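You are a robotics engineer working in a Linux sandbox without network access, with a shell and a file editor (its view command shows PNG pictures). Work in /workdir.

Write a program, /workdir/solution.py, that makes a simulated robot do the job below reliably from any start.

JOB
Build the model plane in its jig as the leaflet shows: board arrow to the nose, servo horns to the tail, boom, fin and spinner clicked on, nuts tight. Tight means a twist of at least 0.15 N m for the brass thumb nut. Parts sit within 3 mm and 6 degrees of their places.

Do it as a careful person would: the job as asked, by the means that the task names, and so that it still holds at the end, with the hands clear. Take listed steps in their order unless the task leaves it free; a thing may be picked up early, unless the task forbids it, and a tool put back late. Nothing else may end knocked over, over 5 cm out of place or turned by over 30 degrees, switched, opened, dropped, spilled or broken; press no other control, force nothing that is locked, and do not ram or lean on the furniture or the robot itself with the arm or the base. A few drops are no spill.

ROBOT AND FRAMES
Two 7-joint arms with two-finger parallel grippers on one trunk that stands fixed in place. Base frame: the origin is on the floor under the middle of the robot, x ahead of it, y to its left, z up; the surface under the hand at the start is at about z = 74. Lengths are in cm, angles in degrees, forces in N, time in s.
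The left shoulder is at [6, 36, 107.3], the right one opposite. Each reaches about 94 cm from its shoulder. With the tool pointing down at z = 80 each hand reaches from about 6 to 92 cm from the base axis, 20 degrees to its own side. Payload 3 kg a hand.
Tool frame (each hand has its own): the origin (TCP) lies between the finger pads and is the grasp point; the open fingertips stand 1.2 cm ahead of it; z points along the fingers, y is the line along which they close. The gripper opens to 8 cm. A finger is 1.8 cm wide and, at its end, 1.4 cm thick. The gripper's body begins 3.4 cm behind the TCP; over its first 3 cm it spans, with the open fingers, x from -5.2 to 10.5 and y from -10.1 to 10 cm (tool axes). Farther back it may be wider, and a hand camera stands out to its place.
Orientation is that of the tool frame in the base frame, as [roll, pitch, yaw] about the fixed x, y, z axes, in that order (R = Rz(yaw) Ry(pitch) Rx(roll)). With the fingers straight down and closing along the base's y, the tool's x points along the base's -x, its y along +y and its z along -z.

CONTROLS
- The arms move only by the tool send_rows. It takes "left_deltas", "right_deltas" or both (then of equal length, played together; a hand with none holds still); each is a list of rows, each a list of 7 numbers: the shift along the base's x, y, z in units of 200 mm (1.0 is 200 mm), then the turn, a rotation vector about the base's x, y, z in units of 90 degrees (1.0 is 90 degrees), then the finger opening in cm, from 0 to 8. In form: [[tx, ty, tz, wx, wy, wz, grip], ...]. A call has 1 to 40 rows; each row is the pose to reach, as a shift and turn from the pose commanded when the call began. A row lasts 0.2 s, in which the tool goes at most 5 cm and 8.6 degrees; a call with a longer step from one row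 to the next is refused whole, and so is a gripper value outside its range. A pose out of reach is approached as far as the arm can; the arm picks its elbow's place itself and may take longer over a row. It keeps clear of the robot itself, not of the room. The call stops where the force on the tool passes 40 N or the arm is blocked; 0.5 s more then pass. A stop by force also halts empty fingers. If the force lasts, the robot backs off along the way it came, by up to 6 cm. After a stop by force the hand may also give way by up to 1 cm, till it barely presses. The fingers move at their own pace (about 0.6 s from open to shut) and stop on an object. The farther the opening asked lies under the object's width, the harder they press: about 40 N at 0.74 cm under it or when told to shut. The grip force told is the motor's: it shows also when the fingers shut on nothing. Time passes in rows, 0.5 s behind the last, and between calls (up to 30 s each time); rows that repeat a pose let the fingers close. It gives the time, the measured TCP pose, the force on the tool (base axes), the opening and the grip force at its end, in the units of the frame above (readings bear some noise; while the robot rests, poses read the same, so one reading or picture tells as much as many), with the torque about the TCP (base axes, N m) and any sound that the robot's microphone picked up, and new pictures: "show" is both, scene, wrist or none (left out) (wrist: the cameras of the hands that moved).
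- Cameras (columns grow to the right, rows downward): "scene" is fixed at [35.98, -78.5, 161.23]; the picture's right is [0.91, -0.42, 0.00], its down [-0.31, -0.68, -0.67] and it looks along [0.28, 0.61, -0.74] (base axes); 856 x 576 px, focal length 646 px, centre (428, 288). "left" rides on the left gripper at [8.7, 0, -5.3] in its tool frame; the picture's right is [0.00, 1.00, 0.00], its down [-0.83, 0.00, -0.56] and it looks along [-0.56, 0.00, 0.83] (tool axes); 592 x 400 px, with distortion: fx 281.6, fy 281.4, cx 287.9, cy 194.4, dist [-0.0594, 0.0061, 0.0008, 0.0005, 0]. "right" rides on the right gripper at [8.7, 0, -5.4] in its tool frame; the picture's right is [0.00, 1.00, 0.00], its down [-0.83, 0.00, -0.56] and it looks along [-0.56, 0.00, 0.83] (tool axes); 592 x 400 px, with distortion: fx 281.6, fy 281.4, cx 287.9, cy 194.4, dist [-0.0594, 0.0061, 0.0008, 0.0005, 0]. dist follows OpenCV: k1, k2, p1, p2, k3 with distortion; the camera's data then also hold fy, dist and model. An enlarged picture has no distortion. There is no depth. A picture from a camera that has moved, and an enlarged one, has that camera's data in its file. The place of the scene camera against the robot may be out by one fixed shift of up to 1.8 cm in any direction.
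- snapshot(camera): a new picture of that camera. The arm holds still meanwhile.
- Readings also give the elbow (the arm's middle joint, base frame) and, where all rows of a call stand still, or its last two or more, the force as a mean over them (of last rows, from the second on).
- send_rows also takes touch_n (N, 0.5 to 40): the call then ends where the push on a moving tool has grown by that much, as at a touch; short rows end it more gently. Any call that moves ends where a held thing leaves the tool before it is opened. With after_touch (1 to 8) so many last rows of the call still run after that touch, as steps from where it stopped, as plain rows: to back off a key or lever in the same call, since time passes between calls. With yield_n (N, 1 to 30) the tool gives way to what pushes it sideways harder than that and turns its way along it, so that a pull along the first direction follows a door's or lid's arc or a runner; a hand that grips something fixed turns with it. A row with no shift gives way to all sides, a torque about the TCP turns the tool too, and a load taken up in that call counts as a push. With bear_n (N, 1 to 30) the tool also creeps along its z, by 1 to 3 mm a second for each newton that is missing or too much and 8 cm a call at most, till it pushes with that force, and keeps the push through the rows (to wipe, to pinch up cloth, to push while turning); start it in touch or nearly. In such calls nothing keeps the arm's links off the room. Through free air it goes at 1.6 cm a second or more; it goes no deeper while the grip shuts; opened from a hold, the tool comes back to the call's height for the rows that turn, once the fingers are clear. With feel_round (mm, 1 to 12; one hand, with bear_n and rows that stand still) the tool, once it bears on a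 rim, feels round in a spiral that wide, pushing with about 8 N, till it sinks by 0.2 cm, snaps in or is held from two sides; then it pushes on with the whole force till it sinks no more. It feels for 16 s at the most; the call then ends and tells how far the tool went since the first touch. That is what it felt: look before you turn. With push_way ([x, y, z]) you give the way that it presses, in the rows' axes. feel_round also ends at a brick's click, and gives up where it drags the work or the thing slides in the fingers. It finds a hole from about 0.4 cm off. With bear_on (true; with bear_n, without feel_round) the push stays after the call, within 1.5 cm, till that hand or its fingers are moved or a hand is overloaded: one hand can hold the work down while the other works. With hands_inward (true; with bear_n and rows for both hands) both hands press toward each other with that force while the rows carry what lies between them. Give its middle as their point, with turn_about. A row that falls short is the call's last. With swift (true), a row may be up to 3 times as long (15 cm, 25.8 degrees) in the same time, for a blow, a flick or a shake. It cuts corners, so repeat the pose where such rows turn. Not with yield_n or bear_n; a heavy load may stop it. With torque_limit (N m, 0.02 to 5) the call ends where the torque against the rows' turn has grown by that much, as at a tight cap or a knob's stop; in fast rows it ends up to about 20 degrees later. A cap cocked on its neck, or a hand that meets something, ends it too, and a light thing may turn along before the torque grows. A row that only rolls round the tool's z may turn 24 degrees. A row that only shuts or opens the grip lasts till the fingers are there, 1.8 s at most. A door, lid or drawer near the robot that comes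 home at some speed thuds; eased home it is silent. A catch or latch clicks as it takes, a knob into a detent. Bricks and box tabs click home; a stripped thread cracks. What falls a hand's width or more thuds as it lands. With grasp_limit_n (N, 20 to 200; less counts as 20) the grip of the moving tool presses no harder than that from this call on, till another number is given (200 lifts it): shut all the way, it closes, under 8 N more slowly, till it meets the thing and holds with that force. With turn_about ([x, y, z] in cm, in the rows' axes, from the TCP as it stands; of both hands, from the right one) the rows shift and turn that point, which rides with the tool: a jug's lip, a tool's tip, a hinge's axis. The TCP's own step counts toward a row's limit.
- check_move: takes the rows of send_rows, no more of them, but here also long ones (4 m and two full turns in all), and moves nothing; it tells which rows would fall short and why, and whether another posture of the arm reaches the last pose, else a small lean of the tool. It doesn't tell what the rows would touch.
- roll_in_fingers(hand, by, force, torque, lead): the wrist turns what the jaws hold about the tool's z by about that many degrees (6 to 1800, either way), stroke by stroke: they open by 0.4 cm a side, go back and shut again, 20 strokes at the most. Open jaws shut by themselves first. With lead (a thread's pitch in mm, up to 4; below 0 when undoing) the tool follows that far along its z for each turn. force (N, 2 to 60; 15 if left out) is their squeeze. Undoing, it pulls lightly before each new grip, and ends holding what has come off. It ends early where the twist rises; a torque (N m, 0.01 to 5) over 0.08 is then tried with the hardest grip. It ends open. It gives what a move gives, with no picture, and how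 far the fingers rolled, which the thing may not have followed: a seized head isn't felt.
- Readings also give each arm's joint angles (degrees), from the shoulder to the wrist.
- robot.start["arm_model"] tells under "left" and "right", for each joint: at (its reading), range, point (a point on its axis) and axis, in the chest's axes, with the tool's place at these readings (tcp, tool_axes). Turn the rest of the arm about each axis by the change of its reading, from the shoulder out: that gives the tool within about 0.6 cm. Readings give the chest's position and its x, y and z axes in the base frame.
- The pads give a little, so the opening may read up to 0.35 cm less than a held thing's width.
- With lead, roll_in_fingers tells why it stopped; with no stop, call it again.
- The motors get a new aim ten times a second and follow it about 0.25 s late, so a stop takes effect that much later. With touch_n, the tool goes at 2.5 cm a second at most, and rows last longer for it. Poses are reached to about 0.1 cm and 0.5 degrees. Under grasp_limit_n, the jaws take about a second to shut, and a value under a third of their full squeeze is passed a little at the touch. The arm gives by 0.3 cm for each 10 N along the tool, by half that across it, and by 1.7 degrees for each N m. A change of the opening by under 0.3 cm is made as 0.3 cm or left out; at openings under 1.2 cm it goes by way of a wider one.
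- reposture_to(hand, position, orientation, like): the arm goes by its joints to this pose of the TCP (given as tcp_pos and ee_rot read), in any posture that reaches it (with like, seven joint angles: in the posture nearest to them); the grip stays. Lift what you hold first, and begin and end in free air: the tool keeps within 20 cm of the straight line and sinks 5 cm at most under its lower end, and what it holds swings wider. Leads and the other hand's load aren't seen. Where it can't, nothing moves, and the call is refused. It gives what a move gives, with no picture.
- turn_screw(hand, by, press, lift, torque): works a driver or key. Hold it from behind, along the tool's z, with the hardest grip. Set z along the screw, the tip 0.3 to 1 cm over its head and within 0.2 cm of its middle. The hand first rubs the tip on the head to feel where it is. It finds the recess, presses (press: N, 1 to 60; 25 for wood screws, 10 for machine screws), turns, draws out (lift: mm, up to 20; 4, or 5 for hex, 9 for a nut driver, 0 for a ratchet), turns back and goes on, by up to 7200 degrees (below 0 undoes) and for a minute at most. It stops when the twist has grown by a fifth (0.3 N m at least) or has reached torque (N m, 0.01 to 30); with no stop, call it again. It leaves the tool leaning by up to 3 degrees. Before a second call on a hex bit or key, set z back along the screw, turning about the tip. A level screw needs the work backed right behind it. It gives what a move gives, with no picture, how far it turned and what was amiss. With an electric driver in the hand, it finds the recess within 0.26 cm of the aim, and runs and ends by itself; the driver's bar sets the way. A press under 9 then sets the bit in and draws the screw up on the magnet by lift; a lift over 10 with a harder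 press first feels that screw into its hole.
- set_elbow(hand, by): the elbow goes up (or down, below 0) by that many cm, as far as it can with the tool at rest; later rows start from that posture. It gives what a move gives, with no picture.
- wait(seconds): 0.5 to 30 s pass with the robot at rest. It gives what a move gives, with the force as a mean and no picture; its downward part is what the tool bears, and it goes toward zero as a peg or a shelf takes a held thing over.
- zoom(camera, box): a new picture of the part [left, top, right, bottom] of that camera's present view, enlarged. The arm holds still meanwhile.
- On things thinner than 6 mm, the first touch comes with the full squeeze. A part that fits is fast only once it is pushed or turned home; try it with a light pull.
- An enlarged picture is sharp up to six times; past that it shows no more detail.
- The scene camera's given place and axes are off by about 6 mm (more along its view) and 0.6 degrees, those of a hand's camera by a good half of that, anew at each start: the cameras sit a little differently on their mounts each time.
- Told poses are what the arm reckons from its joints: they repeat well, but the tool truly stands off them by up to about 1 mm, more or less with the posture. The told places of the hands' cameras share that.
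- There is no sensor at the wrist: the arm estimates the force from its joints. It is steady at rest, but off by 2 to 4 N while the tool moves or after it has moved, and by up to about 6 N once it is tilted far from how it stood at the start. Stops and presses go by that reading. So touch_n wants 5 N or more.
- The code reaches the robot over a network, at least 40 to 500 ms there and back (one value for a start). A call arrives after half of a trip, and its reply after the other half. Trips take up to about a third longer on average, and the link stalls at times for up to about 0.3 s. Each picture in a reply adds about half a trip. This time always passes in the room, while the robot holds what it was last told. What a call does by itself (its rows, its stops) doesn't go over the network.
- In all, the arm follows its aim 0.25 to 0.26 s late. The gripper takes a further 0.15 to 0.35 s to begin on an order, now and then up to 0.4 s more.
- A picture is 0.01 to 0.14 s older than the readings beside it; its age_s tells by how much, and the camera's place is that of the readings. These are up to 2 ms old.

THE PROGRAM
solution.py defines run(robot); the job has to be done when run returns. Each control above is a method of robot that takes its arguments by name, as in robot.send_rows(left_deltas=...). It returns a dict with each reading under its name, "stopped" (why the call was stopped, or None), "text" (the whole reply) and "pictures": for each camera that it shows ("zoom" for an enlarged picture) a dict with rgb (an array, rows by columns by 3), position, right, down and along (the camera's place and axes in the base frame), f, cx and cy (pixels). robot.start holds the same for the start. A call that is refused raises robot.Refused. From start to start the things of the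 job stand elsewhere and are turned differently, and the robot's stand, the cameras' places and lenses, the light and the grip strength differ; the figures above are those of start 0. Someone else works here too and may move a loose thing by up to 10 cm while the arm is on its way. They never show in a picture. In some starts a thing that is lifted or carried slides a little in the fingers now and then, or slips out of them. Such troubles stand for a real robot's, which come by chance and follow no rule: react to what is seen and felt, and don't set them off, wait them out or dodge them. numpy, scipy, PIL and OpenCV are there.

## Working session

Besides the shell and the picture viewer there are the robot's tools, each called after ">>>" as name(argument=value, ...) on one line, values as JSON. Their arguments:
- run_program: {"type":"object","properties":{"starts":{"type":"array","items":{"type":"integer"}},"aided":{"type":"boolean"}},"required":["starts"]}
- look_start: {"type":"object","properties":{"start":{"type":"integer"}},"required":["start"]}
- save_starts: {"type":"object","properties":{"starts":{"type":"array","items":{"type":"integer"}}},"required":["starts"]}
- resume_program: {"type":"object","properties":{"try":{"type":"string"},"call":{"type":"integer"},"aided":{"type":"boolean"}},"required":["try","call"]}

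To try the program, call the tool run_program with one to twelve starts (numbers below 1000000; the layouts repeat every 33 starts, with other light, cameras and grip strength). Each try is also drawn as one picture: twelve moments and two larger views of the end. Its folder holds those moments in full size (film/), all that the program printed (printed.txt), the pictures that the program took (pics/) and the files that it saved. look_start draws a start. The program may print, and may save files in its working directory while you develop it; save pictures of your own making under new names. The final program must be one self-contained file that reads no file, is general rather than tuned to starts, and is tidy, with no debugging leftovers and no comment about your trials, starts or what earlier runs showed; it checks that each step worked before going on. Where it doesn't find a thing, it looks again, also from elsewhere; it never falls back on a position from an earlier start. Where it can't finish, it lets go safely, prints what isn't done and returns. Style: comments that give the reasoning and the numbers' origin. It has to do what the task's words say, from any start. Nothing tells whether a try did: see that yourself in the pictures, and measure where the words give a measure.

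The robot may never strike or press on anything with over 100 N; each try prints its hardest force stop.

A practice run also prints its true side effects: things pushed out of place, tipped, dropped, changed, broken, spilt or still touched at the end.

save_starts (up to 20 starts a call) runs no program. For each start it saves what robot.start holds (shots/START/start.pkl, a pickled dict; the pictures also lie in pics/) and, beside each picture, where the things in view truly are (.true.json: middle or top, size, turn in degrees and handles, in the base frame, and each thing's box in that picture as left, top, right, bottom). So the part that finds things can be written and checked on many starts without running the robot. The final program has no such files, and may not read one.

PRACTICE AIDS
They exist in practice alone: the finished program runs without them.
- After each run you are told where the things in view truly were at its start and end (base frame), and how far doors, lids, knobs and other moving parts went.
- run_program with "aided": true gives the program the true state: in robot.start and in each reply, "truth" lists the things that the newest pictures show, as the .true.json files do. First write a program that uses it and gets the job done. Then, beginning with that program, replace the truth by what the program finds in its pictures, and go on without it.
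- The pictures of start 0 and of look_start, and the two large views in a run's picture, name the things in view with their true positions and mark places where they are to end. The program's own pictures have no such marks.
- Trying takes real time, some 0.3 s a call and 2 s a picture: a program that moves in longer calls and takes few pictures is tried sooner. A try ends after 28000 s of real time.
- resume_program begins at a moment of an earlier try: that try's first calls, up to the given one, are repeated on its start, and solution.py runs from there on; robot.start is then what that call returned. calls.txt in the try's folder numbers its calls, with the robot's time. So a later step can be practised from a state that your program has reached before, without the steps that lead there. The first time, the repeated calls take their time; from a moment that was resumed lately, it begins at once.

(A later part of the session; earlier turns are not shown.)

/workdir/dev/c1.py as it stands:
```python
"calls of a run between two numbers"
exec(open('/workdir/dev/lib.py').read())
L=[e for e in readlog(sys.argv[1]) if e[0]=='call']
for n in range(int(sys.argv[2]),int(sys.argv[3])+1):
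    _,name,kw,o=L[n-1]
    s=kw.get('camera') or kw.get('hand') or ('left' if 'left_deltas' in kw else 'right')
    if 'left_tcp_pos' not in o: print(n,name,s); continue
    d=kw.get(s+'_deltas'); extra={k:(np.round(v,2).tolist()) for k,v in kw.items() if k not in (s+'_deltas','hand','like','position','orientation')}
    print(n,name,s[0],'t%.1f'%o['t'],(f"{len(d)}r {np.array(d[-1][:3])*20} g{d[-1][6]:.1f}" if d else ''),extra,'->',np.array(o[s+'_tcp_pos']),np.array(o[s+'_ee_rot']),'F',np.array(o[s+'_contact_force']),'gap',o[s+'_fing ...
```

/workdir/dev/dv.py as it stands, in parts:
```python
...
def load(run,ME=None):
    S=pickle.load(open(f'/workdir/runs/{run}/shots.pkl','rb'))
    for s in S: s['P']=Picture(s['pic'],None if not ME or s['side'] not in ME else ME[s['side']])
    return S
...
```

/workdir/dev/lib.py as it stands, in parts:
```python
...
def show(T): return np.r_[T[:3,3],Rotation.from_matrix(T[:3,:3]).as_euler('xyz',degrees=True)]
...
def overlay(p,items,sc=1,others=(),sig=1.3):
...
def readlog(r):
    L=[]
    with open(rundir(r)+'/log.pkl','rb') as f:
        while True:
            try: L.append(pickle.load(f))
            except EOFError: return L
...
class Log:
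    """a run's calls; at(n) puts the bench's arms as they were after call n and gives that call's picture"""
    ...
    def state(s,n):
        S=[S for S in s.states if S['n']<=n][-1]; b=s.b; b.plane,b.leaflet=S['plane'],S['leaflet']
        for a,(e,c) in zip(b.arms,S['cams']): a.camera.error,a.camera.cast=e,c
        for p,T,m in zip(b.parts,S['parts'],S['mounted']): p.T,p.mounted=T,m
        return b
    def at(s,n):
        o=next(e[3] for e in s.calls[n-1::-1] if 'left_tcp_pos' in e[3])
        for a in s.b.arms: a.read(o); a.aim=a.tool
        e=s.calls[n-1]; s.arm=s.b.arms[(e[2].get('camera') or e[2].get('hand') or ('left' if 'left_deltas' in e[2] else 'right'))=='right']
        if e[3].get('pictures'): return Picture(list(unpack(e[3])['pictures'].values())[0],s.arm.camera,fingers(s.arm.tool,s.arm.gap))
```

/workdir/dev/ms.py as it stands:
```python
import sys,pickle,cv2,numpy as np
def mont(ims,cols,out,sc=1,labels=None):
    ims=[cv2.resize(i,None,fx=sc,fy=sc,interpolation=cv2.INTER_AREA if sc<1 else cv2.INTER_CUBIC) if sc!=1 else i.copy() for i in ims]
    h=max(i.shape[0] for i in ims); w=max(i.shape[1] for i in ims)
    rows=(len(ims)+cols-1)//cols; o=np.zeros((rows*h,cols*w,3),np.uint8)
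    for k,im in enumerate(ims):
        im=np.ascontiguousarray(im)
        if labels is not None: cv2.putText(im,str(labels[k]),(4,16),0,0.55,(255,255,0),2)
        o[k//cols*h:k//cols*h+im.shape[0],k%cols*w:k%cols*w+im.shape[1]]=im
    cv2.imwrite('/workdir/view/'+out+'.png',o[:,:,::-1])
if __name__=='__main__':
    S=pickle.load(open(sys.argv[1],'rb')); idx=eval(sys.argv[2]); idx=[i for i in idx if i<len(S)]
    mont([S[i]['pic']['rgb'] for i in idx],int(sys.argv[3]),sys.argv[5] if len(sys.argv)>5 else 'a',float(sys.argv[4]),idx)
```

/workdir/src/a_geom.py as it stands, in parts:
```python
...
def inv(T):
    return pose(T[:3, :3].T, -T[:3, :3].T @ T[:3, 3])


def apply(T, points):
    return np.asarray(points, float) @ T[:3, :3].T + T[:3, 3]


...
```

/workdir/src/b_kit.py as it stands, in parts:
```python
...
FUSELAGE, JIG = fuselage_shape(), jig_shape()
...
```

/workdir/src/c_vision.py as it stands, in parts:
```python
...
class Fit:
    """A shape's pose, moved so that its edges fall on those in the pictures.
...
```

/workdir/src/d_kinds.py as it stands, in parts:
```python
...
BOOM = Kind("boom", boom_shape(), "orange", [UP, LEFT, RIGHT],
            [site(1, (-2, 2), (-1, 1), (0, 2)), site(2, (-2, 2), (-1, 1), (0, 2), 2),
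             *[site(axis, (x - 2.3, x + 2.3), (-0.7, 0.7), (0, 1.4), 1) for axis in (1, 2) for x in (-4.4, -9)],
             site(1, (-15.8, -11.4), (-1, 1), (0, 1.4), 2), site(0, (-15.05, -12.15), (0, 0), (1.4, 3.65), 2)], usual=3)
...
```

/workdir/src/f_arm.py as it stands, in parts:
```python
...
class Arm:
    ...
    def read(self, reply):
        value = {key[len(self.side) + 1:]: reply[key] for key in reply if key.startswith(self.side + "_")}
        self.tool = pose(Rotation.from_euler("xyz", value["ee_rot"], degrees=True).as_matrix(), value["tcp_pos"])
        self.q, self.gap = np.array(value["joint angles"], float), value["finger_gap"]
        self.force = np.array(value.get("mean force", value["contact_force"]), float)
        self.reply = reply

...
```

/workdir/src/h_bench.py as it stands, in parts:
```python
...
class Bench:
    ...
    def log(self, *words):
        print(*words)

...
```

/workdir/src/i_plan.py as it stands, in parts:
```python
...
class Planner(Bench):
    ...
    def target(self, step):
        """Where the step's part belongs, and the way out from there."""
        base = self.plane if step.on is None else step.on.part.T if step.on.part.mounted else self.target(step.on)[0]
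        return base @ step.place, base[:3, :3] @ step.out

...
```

View /workdir/view/a.png

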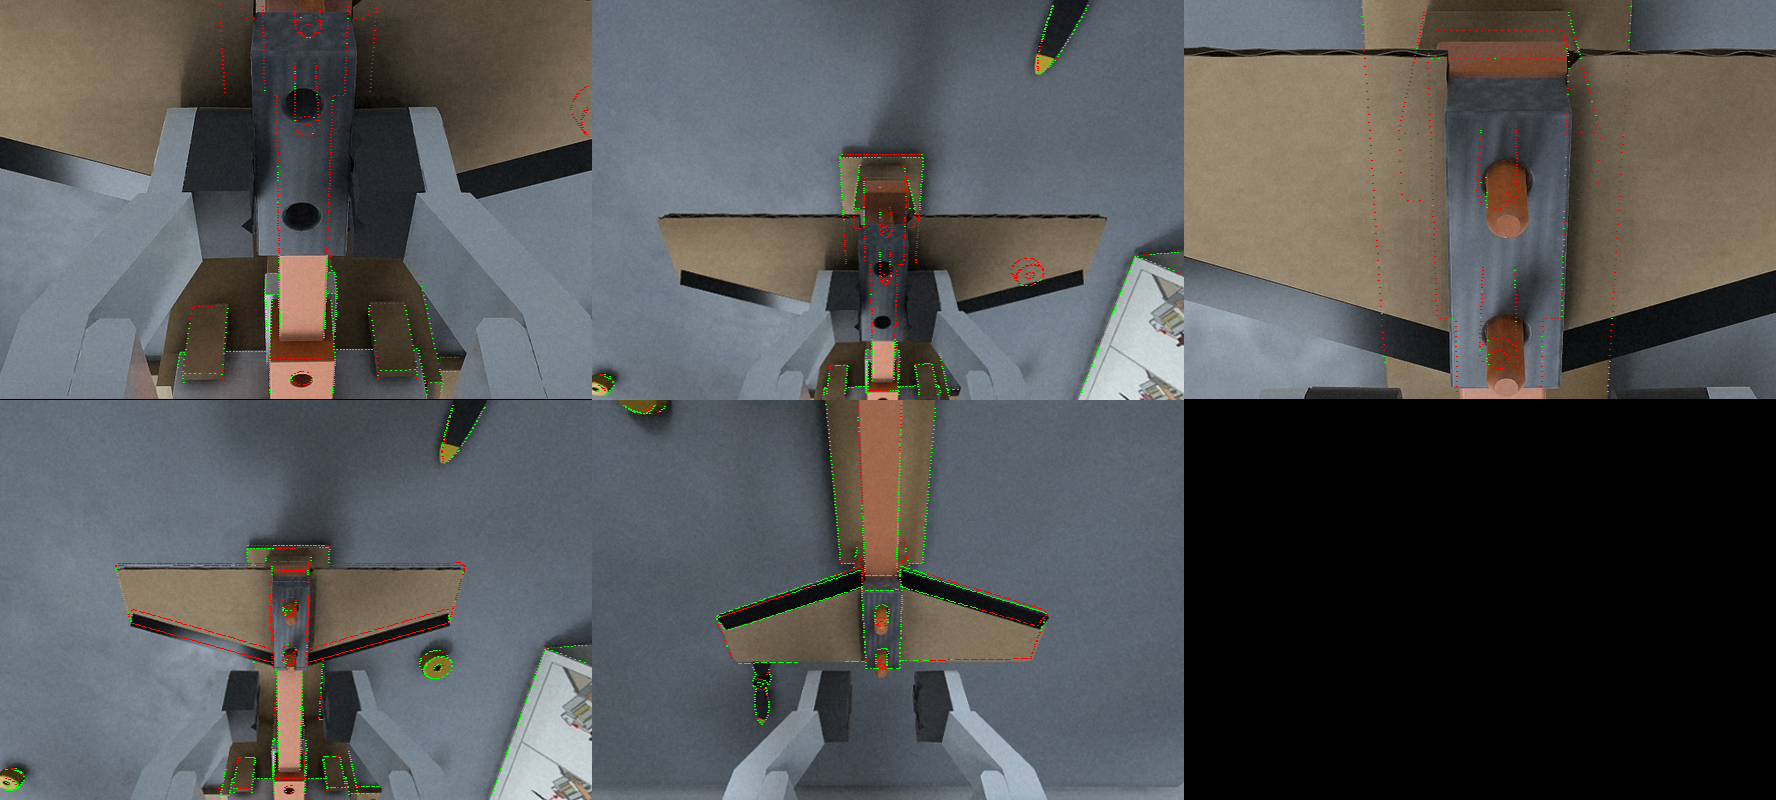

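```bash
cd /workdir && ls runs/035_start82 runs/035_start82/film | head -40; grep -n -A12 "boom mount" runs/035_start82/log.txt | cut -c1-250; for r in 035_start*; do :; done; for d in runs/035_*; do echo $d; grep -A9 "tailplane mount" $d/log.txt | grep -E " in | on |seat|base" | cut -c1-150; done
```

```text
runs/035_start82:
calls.txt
film
film.png
log.pkl
log.txt
pics
printed.txt
solution.py
state.pkl
states.pkl

runs/035_start82/film:
00_0s.png
01_24s.png
02_77s.png
03_101s.png
04_146s.png
05_183s.png
06_303s.png
07_400s.png
08_627s.png
09_774s.png
10_1010s.png
11_1091s.png
193:467 boom mount l c1.0 w2.0+1.2/0.7 +30>+30 h[-1.23  0.    1.69]
194-473   sight 0.92/514 [-0.03  0.06 -0.07] [ 0.03 -0.01  0.05]
195-477   sight 0.93/502 [-0.01 -0.   -0.09] [-0.01 -0.   -0.01]
196-478   shut gap 1.98 of 2.00 34.9
197-484   hold 0.82 0.81/435 [-0.05  0.18  0.06] [0.38 0.57 0.95] [-0.06  0.18  0.07] [0.55 0.66 1.03]
198-484   base 0.72/506 [-0.05  0.02  0.06] [-0.01  0.01  0.04] [0.12 0.08 0.27]
199-486   in left 0.10 of 1.63 [-1.4  1.   2.8]  False
200-487   press 14 [62.05 13.02 83.18] [-4.07  1.08 11.62] stops so far: 1, the hardest at 40 N
201-488   press 22 [62.02 13.07 83.07] [-5.61  0.51 18.99] heard: snap / stops so far: 1, the hardest at 40 N
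202-492   base 0.82/675 [0.   0.02 0.06] [ 0.01 -0.   -0.09] [0.03 0.05 0.21]
203-492   seat 0.86/475 [ 0.04  0.02 -0.01] [ 0.88 -1.63  0.09]
204-492 tailplane mount l c0.9 w1.6+1.2/0.7 +10>+8 h[0.18 0.   1.76]
205-499   sight 0.79/1270 [ 0.06 -0.06 -0.1 ] [-0.06 -0.01 -0.15]
runs/035_start110
305   base 0.87/323 [ 0.14  0.04 -0.04] [-0.5  -0.09 -0.15] [0.04 0.29 0.24]
307   in left 0.08 of 2.40 [-0.1 -0.5  2.6]  False
311   base 0.84/366 [0.16 0.05 0.01] [-0.42 -0.13 -0.21] [0.02 0.17 0.15]
311   seat 0.85/1218 [0.03 0.03 0.01] [-0.11 -0.25  0.23]
runs/035_start75
416   base 0.90/375 [ 0.06 -0.07  0.08] [-0.07 -0.32 -0.04] [0.07 0.27 0.41]
418   in left -0.01 of 2.40 [-0.4 -3.3 -1.1]  False
422   base 0.85/376 [ 0.09 -0.11  0.02] [-0.2  -0.3  -0.05] [0.03 0.12 0.14]
422   seat 0.78/1258 [-0.01 -0.01  0.02] [-0.31 -0.23  0.24]
runs/035_start76
439   base 0.78/161 [-0.04  0.01  0.27] [ 3.69 -0.09  0.28] [0.05 0.11 0.48]
441   in left -0.03 of 2.40 [-2.4 -1.4  0.1]  False
445   base 0.68/226 [-0.01 -0.    0.15] [ 0.74  0.05 -0.1 ] [0.07 0.26 0.45]
445   seat 0.70/989 [-0.   -0.03 -0.1 ] [ 0.04 -0.34  0.12]
runs/035_start78
339   base 0.82/384 [ 0.05  0.08 -0.1 ] [-0.8   0.21 -0.22] [0.03 0.33 0.41]
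341   in left 0.13 of 2.40 [-0.9 -1.2  2.4] stopped in row 14 (left hand): the force on the tool changed False
345   base 0.79/343 [ 0.06  0.07 -0.01] [-0.23  0.35 -0.2 ] [0.03 0.18 0.18]
345   seat 0.60/1148 [-0.   -0.03  0.03] [ 0.5  -0.84  0.02]
runs/035_start79
405   base 0.81/317 [ 0.08  0.15 -0.15] [-0.71 -0.32 -0.44] [0.03 0.32 0.41]
407   in left 0.36 of 2.40 [ 0.2 -2.2 -0.2] stopped in row 14 (left hand): the force on the tool changed False
408   on left 0.20 [ 0.1  -0.08 -0.2 ] [-3.06 -3.19 10.41] False 
412   base 0.78/336 [ 0.09  0.18 -0.09] [ 0.67  0.3  -0.21] [0.03 0.22 0.2 ]
412   seat 0.64/1291 [0.1  0.06 0.06] [ 0.36 -0.72 -0.11]
runs/035_start80
433   base 0.84/234 [-0.1   0.07 -0.08] [ 0.75  0.02 -0.17] [0.07 0.37 0.54]
435   in left 0.24 of 2.40 [-0.8 -0.5  0.1] stopped in row 15 (left hand): the force on the tool changed False
436   on left 0.20 [-0.03 -0.08 -0.2 ] [-3.5  -0.19 10.98] False 
440   base 0.77/345 [-0.04  0.06  0.15] [ 0.29 -0.28 -0.05] [0.03 0.18 0.2 ]
440   seat 0.62/1272 [-0.01  0.03  0.03] [-0.27 -0.4  -0.37]
runs/035_start81
334   base 0.79/403 [ 0.12 -0.22 -0.05] [-0.03 -0.33 -0.12] [0.04 0.27 0.34]
336   in left 0.18 of 2.40 [-1.1 -0.2  3.6]  False
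337   on left 0.16 [ 0.05  0.05 -0.16] [-3.75  0.88 10.47] False 
341   base 0.78/370 [ 0.12 -0.17  0.07] [ 0.29 -0.25 -0.17] [0.02 0.13 0.15]
341   seat 0.82/1248 [0.01 0.04 0.04] [-0.16  0.22  0.18]
runs/035_start82
510   base 0.90/320 [ 0.08 -0.13  0.2 ] [ 0.86  0.8  -0.39] [0.06 0.28 0.55]
512   in left 0.31 of 2.40 [-1.8  0.4  1. ] stopped in row 14 (left hand): the force on the tool changed False
513   on left 0.26 [ 0.08  0.02 -0.25] [-3.82  1.61 10.37] False stops so far: 1, the hardest at 40 N
517   base 0.66/344 [ 0.09 -0.18  0.04] [ 0.18  0.8  -0.37] [0.06 0.1  0.18]
517   seat 0.82/1243 [-0.08  0.06  0.41] [ 0.56  1.42 -0.13]
531   base 0.61/316 [-0.03  0.1  -0.05] [-0.24  0.85 -0.26] [0.04 0.19 0.23]
531   seat 0.62/1191 [-0.01  0.    0.41] [0.97 2.16 0.26]
545   base 0.64/307 [-0.01  0.11 -0.  ] [ 0.07  0.78 -0.18] [0.04 0.16 0.21]
545   seat 0.61/1192 [-0.01  0.03  0.38] [0.88 1.77 0.08]
556   TROUBLE stopped in row 4 (left hand): the held thing left the tool; the commanded pose is now the measured one
runs/035_start83
448   base 0.86/238 [ 0.09  0.08 -0.09] [ 0.6 -0.2 -0.1] [0.04 0.32 0.47]
450   in left 0.19 of 2.40 [-1.4  0.4  6.4]  False
451   on left 0.14 [-0.01 -0.06 -0.14] [-3.46  1.13 10.57] False 
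455   base 0.77/339 [0.11 0.06 0.02] [-0.06  0.01 -0.21] [0.03 0.18 0.18]
455   seat 0.65/1258 [0.02 0.03 0.03] [-0.02 -0.6  -0.41]
runs/035_start84
369   base 0.83/303 [ 0.13 -0.02 -0.06] [ 0.93 -0.22 -0.4 ] [0.03 0.29 0.42]
371   in left 0.18 of 2.40 [-1.3 -1.   3.8]  False
372   on left 0.17 [ 0.02 -0.05 -0.17] [-2.21 -0.84 10.63] False 
376   base 0.79/321 [0.14 0.05 0.02] [ 0.42 -0.06 -0.28] [0.03 0.2  0.2 ]
376   seat 0.64/1282 [ 0.06  0.04 -0.01] [-0.06 -0.37 -0.15]
runs/035_start85
327   base 0.83/411 [ 0.09 -0.14  0.02] [-0.33 -0.53 -0.08] [0.04 0.26 0.34]
329   in left 0.05 of 2.40 [-0.2  1.6  3.7]  False
333   base 0.82/362 [ 0.08 -0.15  0.03] [-0.19 -0.44 -0.11] [0.03 0.13 0.15]
333   seat 0.78/1253 [0.02 0.01 0.03] [-0.38 -0.17  0.22]
runs/035_start86
373   base 0.86/209 [ 0.1   0.   -0.05] [ 0.9  -0.08 -0.32] [0.08 0.37 0.6 ]
375   in left 0.17 of 2.40 [2.1 0.  0.6] stopped in row 14 (left hand): the force on the tool changed False
376   on left 0.08 [-0.04 -0.03 -0.08] [-0.48  0.19  9.92] False 
380   base 0.76/330 [ 0.1  0.1 -0. ] [ 0.54 -0.16 -0.24] [0.03 0.22 0.2 ]
380   seat 0.59/1284 [0.02 0.04 0.01] [-0.05 -0.4  -0.14]
```

```bash
cd /workdir && cat src/b_kit.py
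```

```text
# ----------------------------------------------------------------------------------------------
# The kit.  All sizes were measured by fitting these shapes to enlarged pictures from several sides.
# The plane's frame has its origin on the table under the tray's middle, x to the nose, y to port.
# A part's own axes are the plane's when it is mounted; motor, propeller and spinner have z along the shaft.
# ----------------------------------------------------------------------------------------------

SIDES = (-1, 1)
FLOOR, PAD_TOP, SHAFT_Z = 6.85, 7.325, 8.75


def peg(x, y, r, z0, z1, paint="white"):
    return lathe(x, y, [(z0, r), (z1 - 0.15, r), (z1, r - 0.1)], paint, 16)


def disc(z0, z1, r, chamfer, paint):
    return lathe(0, 0, [(z0, r - chamfer), (z0 + chamfer, r), (z1 - chamfer, r), (z1, r - chamfer)], paint)


def pocket(x, y, a, b, top):
    """Four walls with a lead-in, round an opening of half sizes a and b."""
    walls = []
    for k in range(4):
        near, wide = (a, b + 0.27) if k % 2 == 0 else (b, a)
        section = ((near, FLOOR), (near + 0.27, FLOOR), (near + 0.27, top), (near + 0.12, top), (near, top - 0.19))
        walls.append(Solid(apply(shift(x, y) @ turn(Z, 90 * k), [(u, v, z) for v in (-wide, wide) for u, z in section]),
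                           "white"))
    return walls


def fuselage_shape():
    solids = [box(-12.9, 12.9, -4.4, 4.4, 6.58, FLOOR, "white", traced=False),
              box(-17.4, -13, -1.2, 1.2, 6.58, PAD_TOP, "white"),
              box(13, 16, -2.3, 2.3, 6.58, FLOOR, "white"),
              box(14.83, 15.76, -0.69, 0.69, FLOOR, 7.32, "white"),
              box(12.7, 13, -2.0, 2.0, 9.13, 9.95, "white"),
              *pocket(-10.4, 0, 1.15, 2.05, 7.45), *pocket(9.2, 0, 3.15, 1.55, 7.65)]
    for s in SIDES:
        solids += [box(-13, 13, s * 4.22, s * 4.5, 6.58, 9.13, "white"),
                   box(s * 12.72, s * 13, -4.22, 4.22, 6.58, 9.13, "white"),
                   box(0.31, 5.5, s * 4.5, s * 6.5, 6.58, PAD_TOP, "white"),
                   box(12.7, 13.96, s * 2.0, s * 2.3, FLOOR, 9.95, "white"),
                   box(13.58, 13.96, s * 1.49, s * 2.0, FLOOR, 9.95, "white"),
                   peg(1.8, s * 1.8, 0.2, FLOOR, 9.255), peg(-1.8, s * 1.8, 0.2, FLOOR, 9.255),
                   peg(1.6, s * 5.5, 0.3, PAD_TOP, 9.3), peg(4.0, s * 5.5, 0.29, PAD_TOP, 12.16),
                   peg(-15.21 + s, 0, 0.3, PAD_TOP, 8.95), *pocket(-5.8, s * 1.7, 1.45, 0.71, 7.85)]
    return Shape(solids, step=0.12)


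def jig_shape():
    solids = [box(-30, 14, -3, 3, 0, 0.75, "wood"), box(-0.8, 2.2, -14.6, 14.6, 0, 0.74, "wood"),
              box(-29.4, -28.2, -1.6, 1.6, 0.75, 7.3, "wood"), box(-16, -14.8, -1.2, 1.2, 0.75, 6.58, "wood")]
    for s in SIDES:
        solids += [box(-0.8, 2.2, s * 13.4, s * 14.6, 0.74, 7.3, "wood"),
                   box(s * 11.6, s * 12.8, -5.2, 5.2, 0.75, 6.58, "wood")]
        for t in SIDES:
            solids += [box(s * 11.6, s * 12.8, t * 4.5, t * 5.2, 6.58, 7.66, "wood"),
                       box(s * 12.8, s * 13.6, t * 2.8, t * 4.2, 5.2, 7.66, "wood")]
    return Shape(solids, step=0.2)


def through(places, top, r):
    """Both mouths of holes that go right through."""
    return [hole(x, y, z, r, up=up) for x, y in places for z, up in ((top, 1), (0, -1))]


def sheet(root, tip, z0, z1, frame=None):
    """A cardboard panel and its black leading edge, from (trailing x, leading x, span) at root and tip."""
    (t0, l0, y0), (t1, l1, y1) = root, tip
    along = unit([l1 - l0, y1 - y0])
    inward = 0.78 * np.sign(y1 - y0) * np.array([-along[1], along[0]])
    strip = [(l0, y0), (l1, y1), tuple(np.array([l1, y1]) + inward), (l0 - 0.78 / abs(along[1]), y0)]
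    marks = [mark(strip, z, "black", frame, up) for z, up in ((z1, 1), (z0, -1))]
    return slab([(t0, y0), (l0, y0), (l1, y1), (t1, y1)], z0, z1, "card", frame), marks


def wing_shape(s, paint):
    panel, marks = sheet((-6.2, 2.65, s * 0.9), (-5.68, -0.87, s * 13.55), 0, 0.3)
    tip = [(-5.77, s * 11.22), (-1.17, s * 11.22), (-1.8, s * 13.55), (-5.68, s * 13.55)]
    return Shape([box(-2.4, 2.4, -0.9, 0.9, 0, 3.0, "grey"), panel],
                 marks + [mark(tip, 0.3, paint)] + through([(-1.2, 0), (1.2, 0)], 3.0, 0.34), step=0.12)


def tailplane_shape():
    (a, marks_a), (b, marks_b) = (sheet((-2.61, 2.66, s * 0.8), (-2.61, 0.27, s * 7.61), 0, 0.3) for s in SIDES)
    return Shape([box(-2.2, 2.2, -0.8, 0.8, 0, 1.2, "grey"), a, b],
                 marks_a + marks_b + through([(-1.2, 0), (1.2, 0)], 1.2, 0.3), step=0.1)


def fin_shape():
    panel, marks = sheet((-2.2, 2.22, 1.4), (-3.0, -0.76, 8.0), -0.15, 0.15, turn(X, 90))
    return Shape([box(-2.2, 2.2, -0.9, 0.9, 0, 1.4, "grey"), panel],
                 marks + [hole(s * 1.2, 0, 0, 0.3, up=-1) for s in SIDES])


def boom_shape():
    return Shape([box(-2, 2, -1, 1, 0, 2, "orange"), box(-11.42, -2, -0.7, 0.7, 0, 1.4, "orange"),
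                  box(-15.8, -11.42, -1, 1, 0, 1.4, "orange")]
                 + [peg(-13.6 + 1.2 * s, 0, 0.25, 1.4, 3.8, "orange") for s in SIDES],
                 through([(-1, 0), (1, 0)], 2, 0.34), step=0.1)


def board_shape():
    arrow = [(-0.18, -0.3), (0.92, -0.3), (0.92, -0.9), (2.32, 0), (0.92, 0.9), (0.92, 0.3), (-0.18, 0.3)]
    return Shape([box(-2.5, 2.5, -2.5, 2.5, 0, 0.16, "mint"), box(-1.7, -0.5, -0.6, 0.6, 0.16, 0.28, "black")]
                 + [box(-1.1, 1.1, s * 2.0, s * 2.5, 0.16, 1.1, "black") for s in SIDES],
                 [mark(arrow, 0.16, "red")] + through([(1.8 * s, 1.8 * t) for s in SIDES for t in SIDES], 0.16, 0.255))


def servo_shape():
    return Shape([box(-1.4, 1.4, -0.65, 0.65, 0, 2.6, "slate"), box(-1.95, 1.95, -0.64, 0.64, 1.85, 2.05, "slate"),
                  lathe(-0.7, 0, [(2.6, 0.62), (3.0, 0.62)], "slate"), lathe(0.1, 0, [(2.6, 0.3), (2.9, 0.3)], "slate"),
                  lathe(-0.7, 0, [(3.0, 0.45), (3.58, 0.45)], "white"), box(-2.48, -0.7, -0.28, 0.28, 3.36, 3.55, "white")],
                 [mark(rectangle(-1, 1, 0.6, 1.5), s * 0.65, "white", turn(X, 90), s) for s in SIDES], step=0.06)


def motor_shape():
    return Shape([box(-1.9, 1.9, -1.9, 1.9, 0, 0.4, "black"), lathe(0, 0, [(0.4, 1.4), (2.82, 1.4), (3.0, 1.2)], "red"),
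                  lathe(0, 0, [(3.0, 0.6), (3.35, 0.6)], "steel"), peg(0, 0, 0.25, 3.35, 5.48, "steel")])


def propeller_shape():
    # Stations along a blade: radius, half chord, and how far the twist lifts one edge.
    stations = [(0.65, 0.4, 0.18), (1.6, 0.6, 0.27), (2.8, 0.82, 0.34), (4.0, 0.85, 0.29), (5.3, 0.74, 0.21),
                (6.5, 0.55, 0.13), (7.1, 0.39, 0.07), (7.58, 0.1, 0.02)]
    solids = [lathe(0, 0, [(0, 0.75), (1, 0.75)], "black")]
    for s in SIDES:
        solids += [Solid([(s * x, s * e * w, 0.52 + e * lift + t) for x, w, lift in pair for e in SIDES
                          for t in (-0.03, 0.03)], "yellow" if pair[0][0] > 6 else "black")
                   for pair in zip(stations, stations[1:])]
    return Shape(solids, through([(0, 0)], 1, 0.29))


def spinner_shape():
    profile = [(0, 1.1), (1.16, 1.1), (1.7, 1.01), (2.2, 0.8), (2.6, 0.52), (2.8, 0.28), (2.88, 0.05)]
    return Shape([lathe(0, 0, profile, "white")], [hole(0, 0, 0, 0.29, up=-1)], step=0.05)


def nut_shape():
    return Shape([disc(0.35, 1.3, 1.2, 0.05, "brass"), lathe(0, 0, [(0, 0.7), (0.35, 0.7)], "brass")],
                 through([(0, 0)], 1.3, 0.387), step=0.05)


def spacer_shape():
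    return Shape([disc(0, 1.3, 0.6, 0.05, "blue")], through([(0, 0)], 1.3, 0.286), step=0.04)


def battery_shape():
    return Shape([box(-3.1, 3.1, -1.5, 1.5, 0, 2.2, "yellow", 0.25)],
                 [mark(rectangle(-2.22, 2.22, -1.11, 1.11), 2.2, "label")])


def receiver_shape():
    return Shape([box(-1.1, 1.1, -2, 2, 0, 1.8, "purple", 0.15)])


def bridge_shape():
    return Shape([box(-1.3, 1.3, -6.7, 6.7, 0, 0.79, "orange")], through([(0, -5.5), (0, 5.5)], 0.79, 0.36))


FUSELAGE, JIG = fuselage_shape(), jig_shape()
SIDEWAYS = turn(Z, 90) @ turn(X, 90)
# The leaflet is an A3 sheet that leans back by 32 degrees on a stand; its origin is the middle of its foot.
LEAFLET = Shape([slab([(0, 0), (15.74, 25.19), (18.5, 0)], -21, 21, "white", SIDEWAYS)], step=0.3)
# What may stand on the next bench, which begins 55 cm ahead of the tray's middle.
NEXT_BENCH = Shape([box(58, 80, -40, 45, 0, 7, "blue"), box(58, 80, 15, 45, 7, 28, "blue")], step=1.0)
```

```bash
cd /workdir && python - <<'E'
import glob,re,collections,numpy as np
np.set_printoptions(precision=2,suppress=True,linewidth=190)
D=collections.defaultdict(list)
for d in sorted(glob.glob('/workdir/runs/03[45]*')):
    kind=None
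    for l in open(d+'/log.txt'):
        m=re.match(r'\d+ (\S.*?) (mount|move|push|drag|stick) ',l)
        if m: kind=m[1]
        m=re.match(r'(\d+)   seat (\S+)/(\d+) \[(.*?)\] \[(.*?)\]',l)
        if m: D[kind].append([float(m[2]),*map(float,m[4].split()),*map(float,m[5].split()),int(d.split('start')[1]),int(m[1])])
for k,v in D.items():
    v=np.array(v); print(f'{k:18s}',len(v),'min',v[:,:7].min(0),'med',np.median(v[:,:7],0),'max',v[:,:7].max(0))
print(np.array(D['boom']))
print(np.array(D['propeller']))
E
```

```text
servo              38 min [ 0.55 -0.09 -0.06 -0.14 -1.01 -1.35 -1.42] med [ 0.62 -0.01  0.   -0.07 -0.2   0.83  0.09] max [0.7  0.11 0.04 0.08 0.54 1.32 0.49]
receiver           19 min [ 0.81 -0.07 -0.03 -0.06 -0.38 -1.78 -0.97] med [ 0.85  0.03  0.01 -0.04  0.31  0.49 -0.16] max [0.95 0.07 0.05 0.02 0.81 2.06 0.64]
battery            19 min [ 0.85 -0.09 -0.02 -0.03 -0.23 -0.47 -0.16] med [0.91 0.   0.02 0.04 0.05 0.12 0.1 ] max [0.94 0.06 0.07 0.09 0.62 0.59 0.49]
spacer             76 min [ 0.68 -0.07 -0.07 -0.01 -0.49 -0.55 -1.6 ] med [ 0.79  0.    0.01  0.04 -0.01 -0.01  0.07] max [0.86 0.05 0.06 0.09 0.5  0.32 1.36]
board              19 min [ 0.74 -0.08 -0.05 -0.02 -0.11 -0.57 -0.36] med [ 0.79 -0.02  0.   -0.01  0.    0.32 -0.01] max [ 0.88  0.03  0.06 -0.    0.13  0.47  0.26]
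boom               19 min [ 0.74 -0.11 -0.03 -0.11 -0.84 -1.63 -1.09] med [ 0.82 -0.07  0.   -0.06 -0.23  0.09  0.09] max [0.86 0.11 0.05 0.13 0.88 0.55 0.55]
tailplane          19 min [ 0.57 -0.08 -0.05 -0.1  -0.38 -0.84 -0.56] med [ 0.64  0.02  0.03  0.03 -0.06 -0.34 -0.1 ] max [0.85 0.1  0.06 0.41 0.97 2.16 0.26]
fin                24 min [ 0.52 -0.15 -0.13 -0.25 -1.01 -0.78 -1.48] med [ 0.72  0.   -0.01  0.12  0.37 -0.21  0.3 ] max [0.86 0.12 0.11 0.23 1.41 0.63 2.37]
red-tipped wing    16 min [ 0.6   0.01 -0.21 -0.26 -0.17 -0.62 -0.22] med [ 0.65  0.06 -0.02 -0.01  0.04 -0.47 -0.06] max [0.78 0.13 0.04 0.1  0.72 0.18 0.71]
green-tipped wing  16 min [ 0.59  0.02 -0.06 -0.05 -0.27 -0.85 -0.66] med [ 0.62  0.06  0.   -0.01 -0.12 -0.65  0.1 ] max [0.76 0.21 0.03 0.03 0.33 0.43 0.53]
bridge             16 min [ 0.87 -0.07 -0.03 -0.   -0.07 -0.83 -0.39] med [ 0.9  -0.01  0.02  0.03  0.2   0.    0.02] max [0.95 0.04 0.09 0.06 0.78 0.88 0.32]
thumb nut          32 min [ 0.71 -0.06 -0.08 -0.   -0.7  -0.74 -0.49] med [ 0.77 -0.01 -0.03  0.09 -0.29 -0.01  0.05] max [0.84 0.08 0.07 0.16 0.38 0.59 0.53]
motor              16 min [ 0.62 -0.01 -0.03 -0.05 -0.43 -0.89 -0.49] med [ 0.81  0.03  0.02 -0.03 -0.01 -0.49 -0.04] max [ 0.85  0.07  0.05 -0.01  0.06  0.4   0.07]
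propeller          21 min [ 0.75 -0.11 -0.01 -0.09 -1.06 -0.51 -3.07] med [0.8  0.05 0.   0.13 0.11 0.   0.17] max [0.86 0.08 0.02 0.44 1.45 1.61 3.52]
spinner            15 min [ 0.58 -0.26 -0.09 -0.09 -0.51 -1.86 -4.5 ] med [0.75 0.1  0.   0.02 0.28 1.26 0.06] max [0.93 0.45 0.13 0.25 2.81 2.73 4.07]
[[  0.8   -0.1   -0.    -0.11  -0.5    0.55  -0.02  66.   366.  ]
 [  0.82   0.    -0.     0.01  -0.23  -0.07   0.2   67.   328.  ]
 [  0.81  -0.11   0.    -0.07   0.05   0.39  -0.14  68.   330.  ]
 [  0.77   0.06   0.05   0.13  -0.84  -0.69   0.55  70.   288.  ]
 [  0.84  -0.02  -0.01  -0.01  -0.5   -0.11   0.21  72.   405.  ]
 [  0.84  -0.09   0.    -0.04  -0.21   0.25  -0.14  74.   467.  ]
 [  0.82   0.11  -0.    -0.09  -0.07   0.43   0.1  110.   287.  ]
 [  0.74   0.01  -0.03   0.1   -0.5   -0.56  -1.09  75.   382.  ]
 [  0.86  -0.06  -0.01  -0.05  -0.23   0.08  -0.81  75.   399.  ]
 [  0.8   -0.1   -0.01  -0.1   -0.21   0.27  -0.04  76.   422.  ]
 [  0.81  -0.08   0.    -0.09   0.28   0.51   0.37  78.   321.  ]
 [  0.83  -0.1   -0.01  -0.08  -0.22   0.33   0.02  79.   387.  ]
 [  0.77  -0.07  -0.    -0.09  -0.18  -0.19  -0.16  80.   415.  ]
 [  0.79  -0.02  -0.01  -0.03  -0.25  -0.22   0.09  81.   314.  ]
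 [  0.86   0.04   0.02  -0.01   0.88  -1.63   0.09  82.   492.  ]
 [  0.84  -0.09   0.    -0.08  -0.11   0.14  -0.6   83.   431.  ]
 [  0.85  -0.06  -0.01  -0.05  -0.4    0.04   0.19  84.   351.  ]
 [  0.82  -0.09  -0.02  -0.06  -0.35   0.28   0.15  85.   310.  ]
 [  0.84  -0.08  -0.02  -0.07  -0.35   0.09   0.09  86.   356.  ]]
[[  0.81   0.08   0.     0.07   0.56  -0.16  -0.96  66.   614.  ]
 [  0.84   0.05  -0.01   0.16  -0.87  -0.17  -1.67  67.   692.  ]
 [  0.8    0.04  -0.     0.44  -0.24   0.     0.01  68.   595.  ]
 [  0.78  -0.06   0.    -0.07   0.34   0.88   1.04  68.   610.  ]
 [  0.82   0.05  -0.     0.24   0.01  -0.14   0.83  72.   665.  ]
 [  0.8   -0.11   0.    -0.09   0.13   1.41   1.61  72.   682.  ]
 [  0.83   0.05  -0.01   0.16  -0.97  -0.2    1.19  74.   744.  ]
 [  0.85   0.07   0.02   0.09   1.45   0.33   0.42 110.   574.  ]
 [  0.8    0.05  -0.     0.19  -0.29   0.03   0.85  75.   677.  ]
 [  0.83   0.05   0.     0.15  -0.28   0.03   0.81  76.   696.  ]
 [  0.82   0.05  -0.     0.27  -0.41  -0.19  -1.11  78.   618.  ]
 [  0.8    0.01   0.01  -0.07   0.51   0.99   1.03  78.   635.  ]
 [  0.86   0.05  -0.     0.1    0.11   0.02   0.17  79.   704.  ]
 [  0.75   0.05   0.     0.13   1.18  -0.51  -3.07  80.   679.  ]
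 [  0.82   0.05  -0.     0.13  -0.25  -0.06   0.13  81.   650.  ]
 [  0.8    0.05  -0.     0.23   0.13  -0.17  -0.23  83.   726.  ]
 [  0.77  -0.11   0.01  -0.08   1.21   1.61   0.09  83.   743.  ]
 [  0.8    0.07  -0.01   0.04  -1.06   0.4   -0.79  84.   616.  ]
 [  0.79   0.05  -0.     0.25   0.12  -0.44  -1.44  85.   598.  ]
 [  0.81   0.05   0.     0.29   0.11  -0.27   0.64  86.   659.  ]
 [  0.77   0.02  -0.01  -0.06  -0.63   0.65   3.52  86.   674.  ]]
```

```bash
cd /workdir && cat dev/k2.py && cat > dev/k12.py <<'E'
"slip-outs: when after the grip, and where over the plane's frame"
exec(open('/workdir/dev/lib.py').read())
import re
for d in sorted(glob.glob('/workdir/runs/03[0-9]*')):
    if not os.path.exists(d+'/state.pkl'): continue
    txt=open(d+'/log.txt').read().split('\n')
    if not any('left the tool' in l for l in txt): continue
    L=[e for e in readlog(d) if e[0]=='call']; P=pickle.load(open(d+'/state.pkl','rb'))['plane']
    for k,l in enumerate(txt):
        if 'left the tool' in l and 'TROUBLE' in l:
            what=[x for x in txt[:k] if re.match(r'\d+ \S.*? (mount|move|push|drag|stick) ',x)][-1]
            sh=[x for x in txt[:k] if '  shut' in x][-1]; n0=int(sh.split()[0]); n=int(l.split()[0])
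            o=L[n-1][3]; s='left' if '(left' in l else 'right'
            if 't' not in o: continue
            print(d[-11:],n,' '.join(what.split()[1:3]),'dt %.1f'%(o['t']-L[n0-1][3]['t']),L[n-1][1],apply(inv(P),np.array(o[s+'_tcp_pos'])).round(1),'from',apply(inv(P),np.array(L[n0-1][3][s+'_tcp_pos'])).round(1))
E
python dev/k12.py
```

```text
"slip-outs: seconds after the jaws shut, and where the tool was in the plane's frame"
exec(open('/workdir/dev/lib.py').read())
for d in sorted(glob.glob('/workdir/runs/'+(sys.argv[1] if len(sys.argv)>1 else '0')+'*')):
    if not os.path.exists(d+'/states.pkl'): continue
    L=[e for e in readlog(d) if e[0]=='call']; P=pickle.load(open(d+'/states.pkl','rb'))[0]['plane']; t0=0; lines=open(d+'/log.txt').read().split('\n'); grips=0
    for i,e in enumerate(L):
        if 'grasp_limit_n' in e[2]: t0=e[3]['t']; grips+=1; o0=e[3]
        s=e[3].get('stopped') or ''
        if 'left the tool' in s:
            side='left' if 'left hand' in s else 'right'; what=[l for l in lines if l and int(l.split()[0])<=i and not l.split(' ',1)[1].startswith(' ') and ' c' in l][-1]
            print(os.path.basename(d),i+1,'grip',grips,'%.1fs'%(e[3]['t']-t0),apply(inv(P),o0[side+'_tcp_pos']).round(),'>',apply(inv(P),e[3][side+'_tcp_pos']).round(),what[:40],e[3].get('heard'))
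033_start36 208 spacer mount dt 3.7 reposture_to [-27.9  11.8  12.4] from [-39.2  12.1   1.4]
033_start36 265 motor move dt 3.1 reposture_to [ -6.4 -20.3   5. ] from [ -7.1 -17.5   2.7]
34_start104 298 motor move dt 7.1 reposture_to [-14.4 -27.5  16. ] from [10.7 16.2  3. ]
034_start66 214 board move dt 1.6 send_rows [10.2 11.2  6.9] from [10.2 11.2  1.6]
034_start67 297 boom move dt 3.1 reposture_to [-23.4 -28.8  12. ] from [-23.5 -28.8   1.7]
034_start67 531 thumb nut dt 3.1 reposture_to [ -6.1 -36.6  12. ] from [ -6.1 -36.6   1.5]
034_start74 102 battery mount dt 2.9 reposture_to [-31.1  15.2  15.2] from [-31.1  15.    2.3]
034_start74 145 battery mount dt 3.0 reposture_to [  1.8 -33.   11. ] from [  1.7 -33.    2.2]
034_start74 335 bridge move dt 11.4 send_rows [  3.3 -28.4   2.9] from [-4.6 17.   1.5]
035_start76 152 battery move dt 2.1 send_rows [-13.3  -9.4   9.8] from [-13.4  -9.5   1.7]
035_start78 647 spinner mount dt 5.7 send_rows [20.7 -0.1  9.6] from [42.8  6.9  1.8]
035_start79 594 thumb nut dt 5.3 reposture_to [ 12.  -16.9  14.1] from [  7.9 -36.3   1.4]
035_start82 82 receiver mount dt 1.7 send_rows [-54.1  13.2   5.9] from [-54.6  15.6   2. ]
035_start82 141 spacer mount dt 2.8 reposture_to [ 11.8 -14.7  16.1] from [ 11.8 -14.7   1.6]
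035_start82 556 tailplane mount dt 1.6 send_rows [-28.8   0.   14.9] from [-28.8   0.   10.5]
035_start83 83 receiver mount dt 4.4 reposture_to [-20.8  -2.5  13.5] from [-31.7  -8.3   2. ]
035_start83 202 spacer mount dt 4.7 reposture_to [-21.6  -6.1  16.4] from [-25.7  -9.7   1.5]
035_start84 588 propeller move dt 7.9 reposture_to [-19.1 -14.3  26.7] from [-44.    6.6   1.4]
```

```bash
cd /workdir && python dev/c1.py 035_start82 483 492 | cut -c1-220; python - <<'E'
exec(open('/workdir/dev/lib.py').read())
L=Log('035_start82'); b=L.state(492); boom=[p for p in b.parts if p.kind is BOOM][0]; step=[s for s in b.steps if s.kind is BOOM][0]
seat=b.target(step)[0]; print(show(inv(seat)@boom.T))
ims=[]
for n in (491,492,510,517,531):
    p=L.at(n); ims.append(overlay(p,[(BOOM.shape,seat if n>500 else boom.T),(JIG,b.plane),(FUSELAGE,b.plane)]))
    f=Fit(BOOM.shape,seat,[p],(.1,.1,.1,1,1,1),0.6,seat,seat[:3,3],[(JIG,b.plane),(FUSELAGE,b.plane)]); print(n,f.support,f.count,f.moved[:3],np.degrees(f.moved[3:]))
mont(ims,3,'a',1)
E
```

```text
483 zoom left
484 snapshot left
485 send_rows l t865.2 2r [ 0.13  0.05 -0.48] g0.0 {} -> [62.04 13.07 85.15] [179.3 -29.4 -89.1] F [-0.3  0.7 -0.2] gap 1.98  
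486 send_rows l t867.9 11r [ 0.    0.   -2.03] g0.0 {'touch_n': 6.0} -> [62.   13.02 83.22] [179.4 -29.5 -89.2] F [-1.4  1.   2.8] gap 1.98  
487 send_rows l t869.1 3r [0. 0. 0.] g0.0 {'bear_n': 14, 'push_way': [0.0, 0.0, -1.0]} -> [62.05 13.02 83.18] [179.6 -29.8 -89.4] F [-4.6  1.  13.7] gap 1.98  
488 send_rows l t870.3 3r [0. 0. 0.] g0.0 {'bear_n': 22, 'push_way': [0.0, 0.0, -1.0]} -> [62.02 13.07 83.07] [179.9 -29.8 -89.6] F [-5.8  0.  20. ] gap 1.98  snap
489 send_rows l t872.5 1r [0. 0. 0.] g2.7 {} -> [62.03 13.11 83.07] [179.9 -29.8 -89.7] F [-1.   0.6 -0.2] gap 2.68  
490 send_rows l t874.2 6r [0.01 1.66 3.81] g2.7 {} -> [61.96 14.75 85.91] [179.  -29.5 -88.7] F [ 0.1  0.2 -1.5] gap 2.68  
491 zoom left
492 snapshot left
[ 0.04  0.02 -0.01  0.89 -1.63  0.08]
491 0.8212007982739794 209 [0.01 0.02 0.05] [ 0.72 -1.41 -0.09]
492 0.9165021267513017 265 [ 0.   -0.02 -0.02] [ 0.21 -0.7  -0.15]
510 0.49303126123669994 332 [-0.16  0.01  0.06] [ 0.41  1.37 -0.33]
517 0.7144011441305664 345 [ 0.09 -0.    0.02] [-1.19 -0.02  0.15]
531 0.6736492925195376 304 [-0.21 -0.1  -0.06] [ 1.35 -0.04 -0.49]
```

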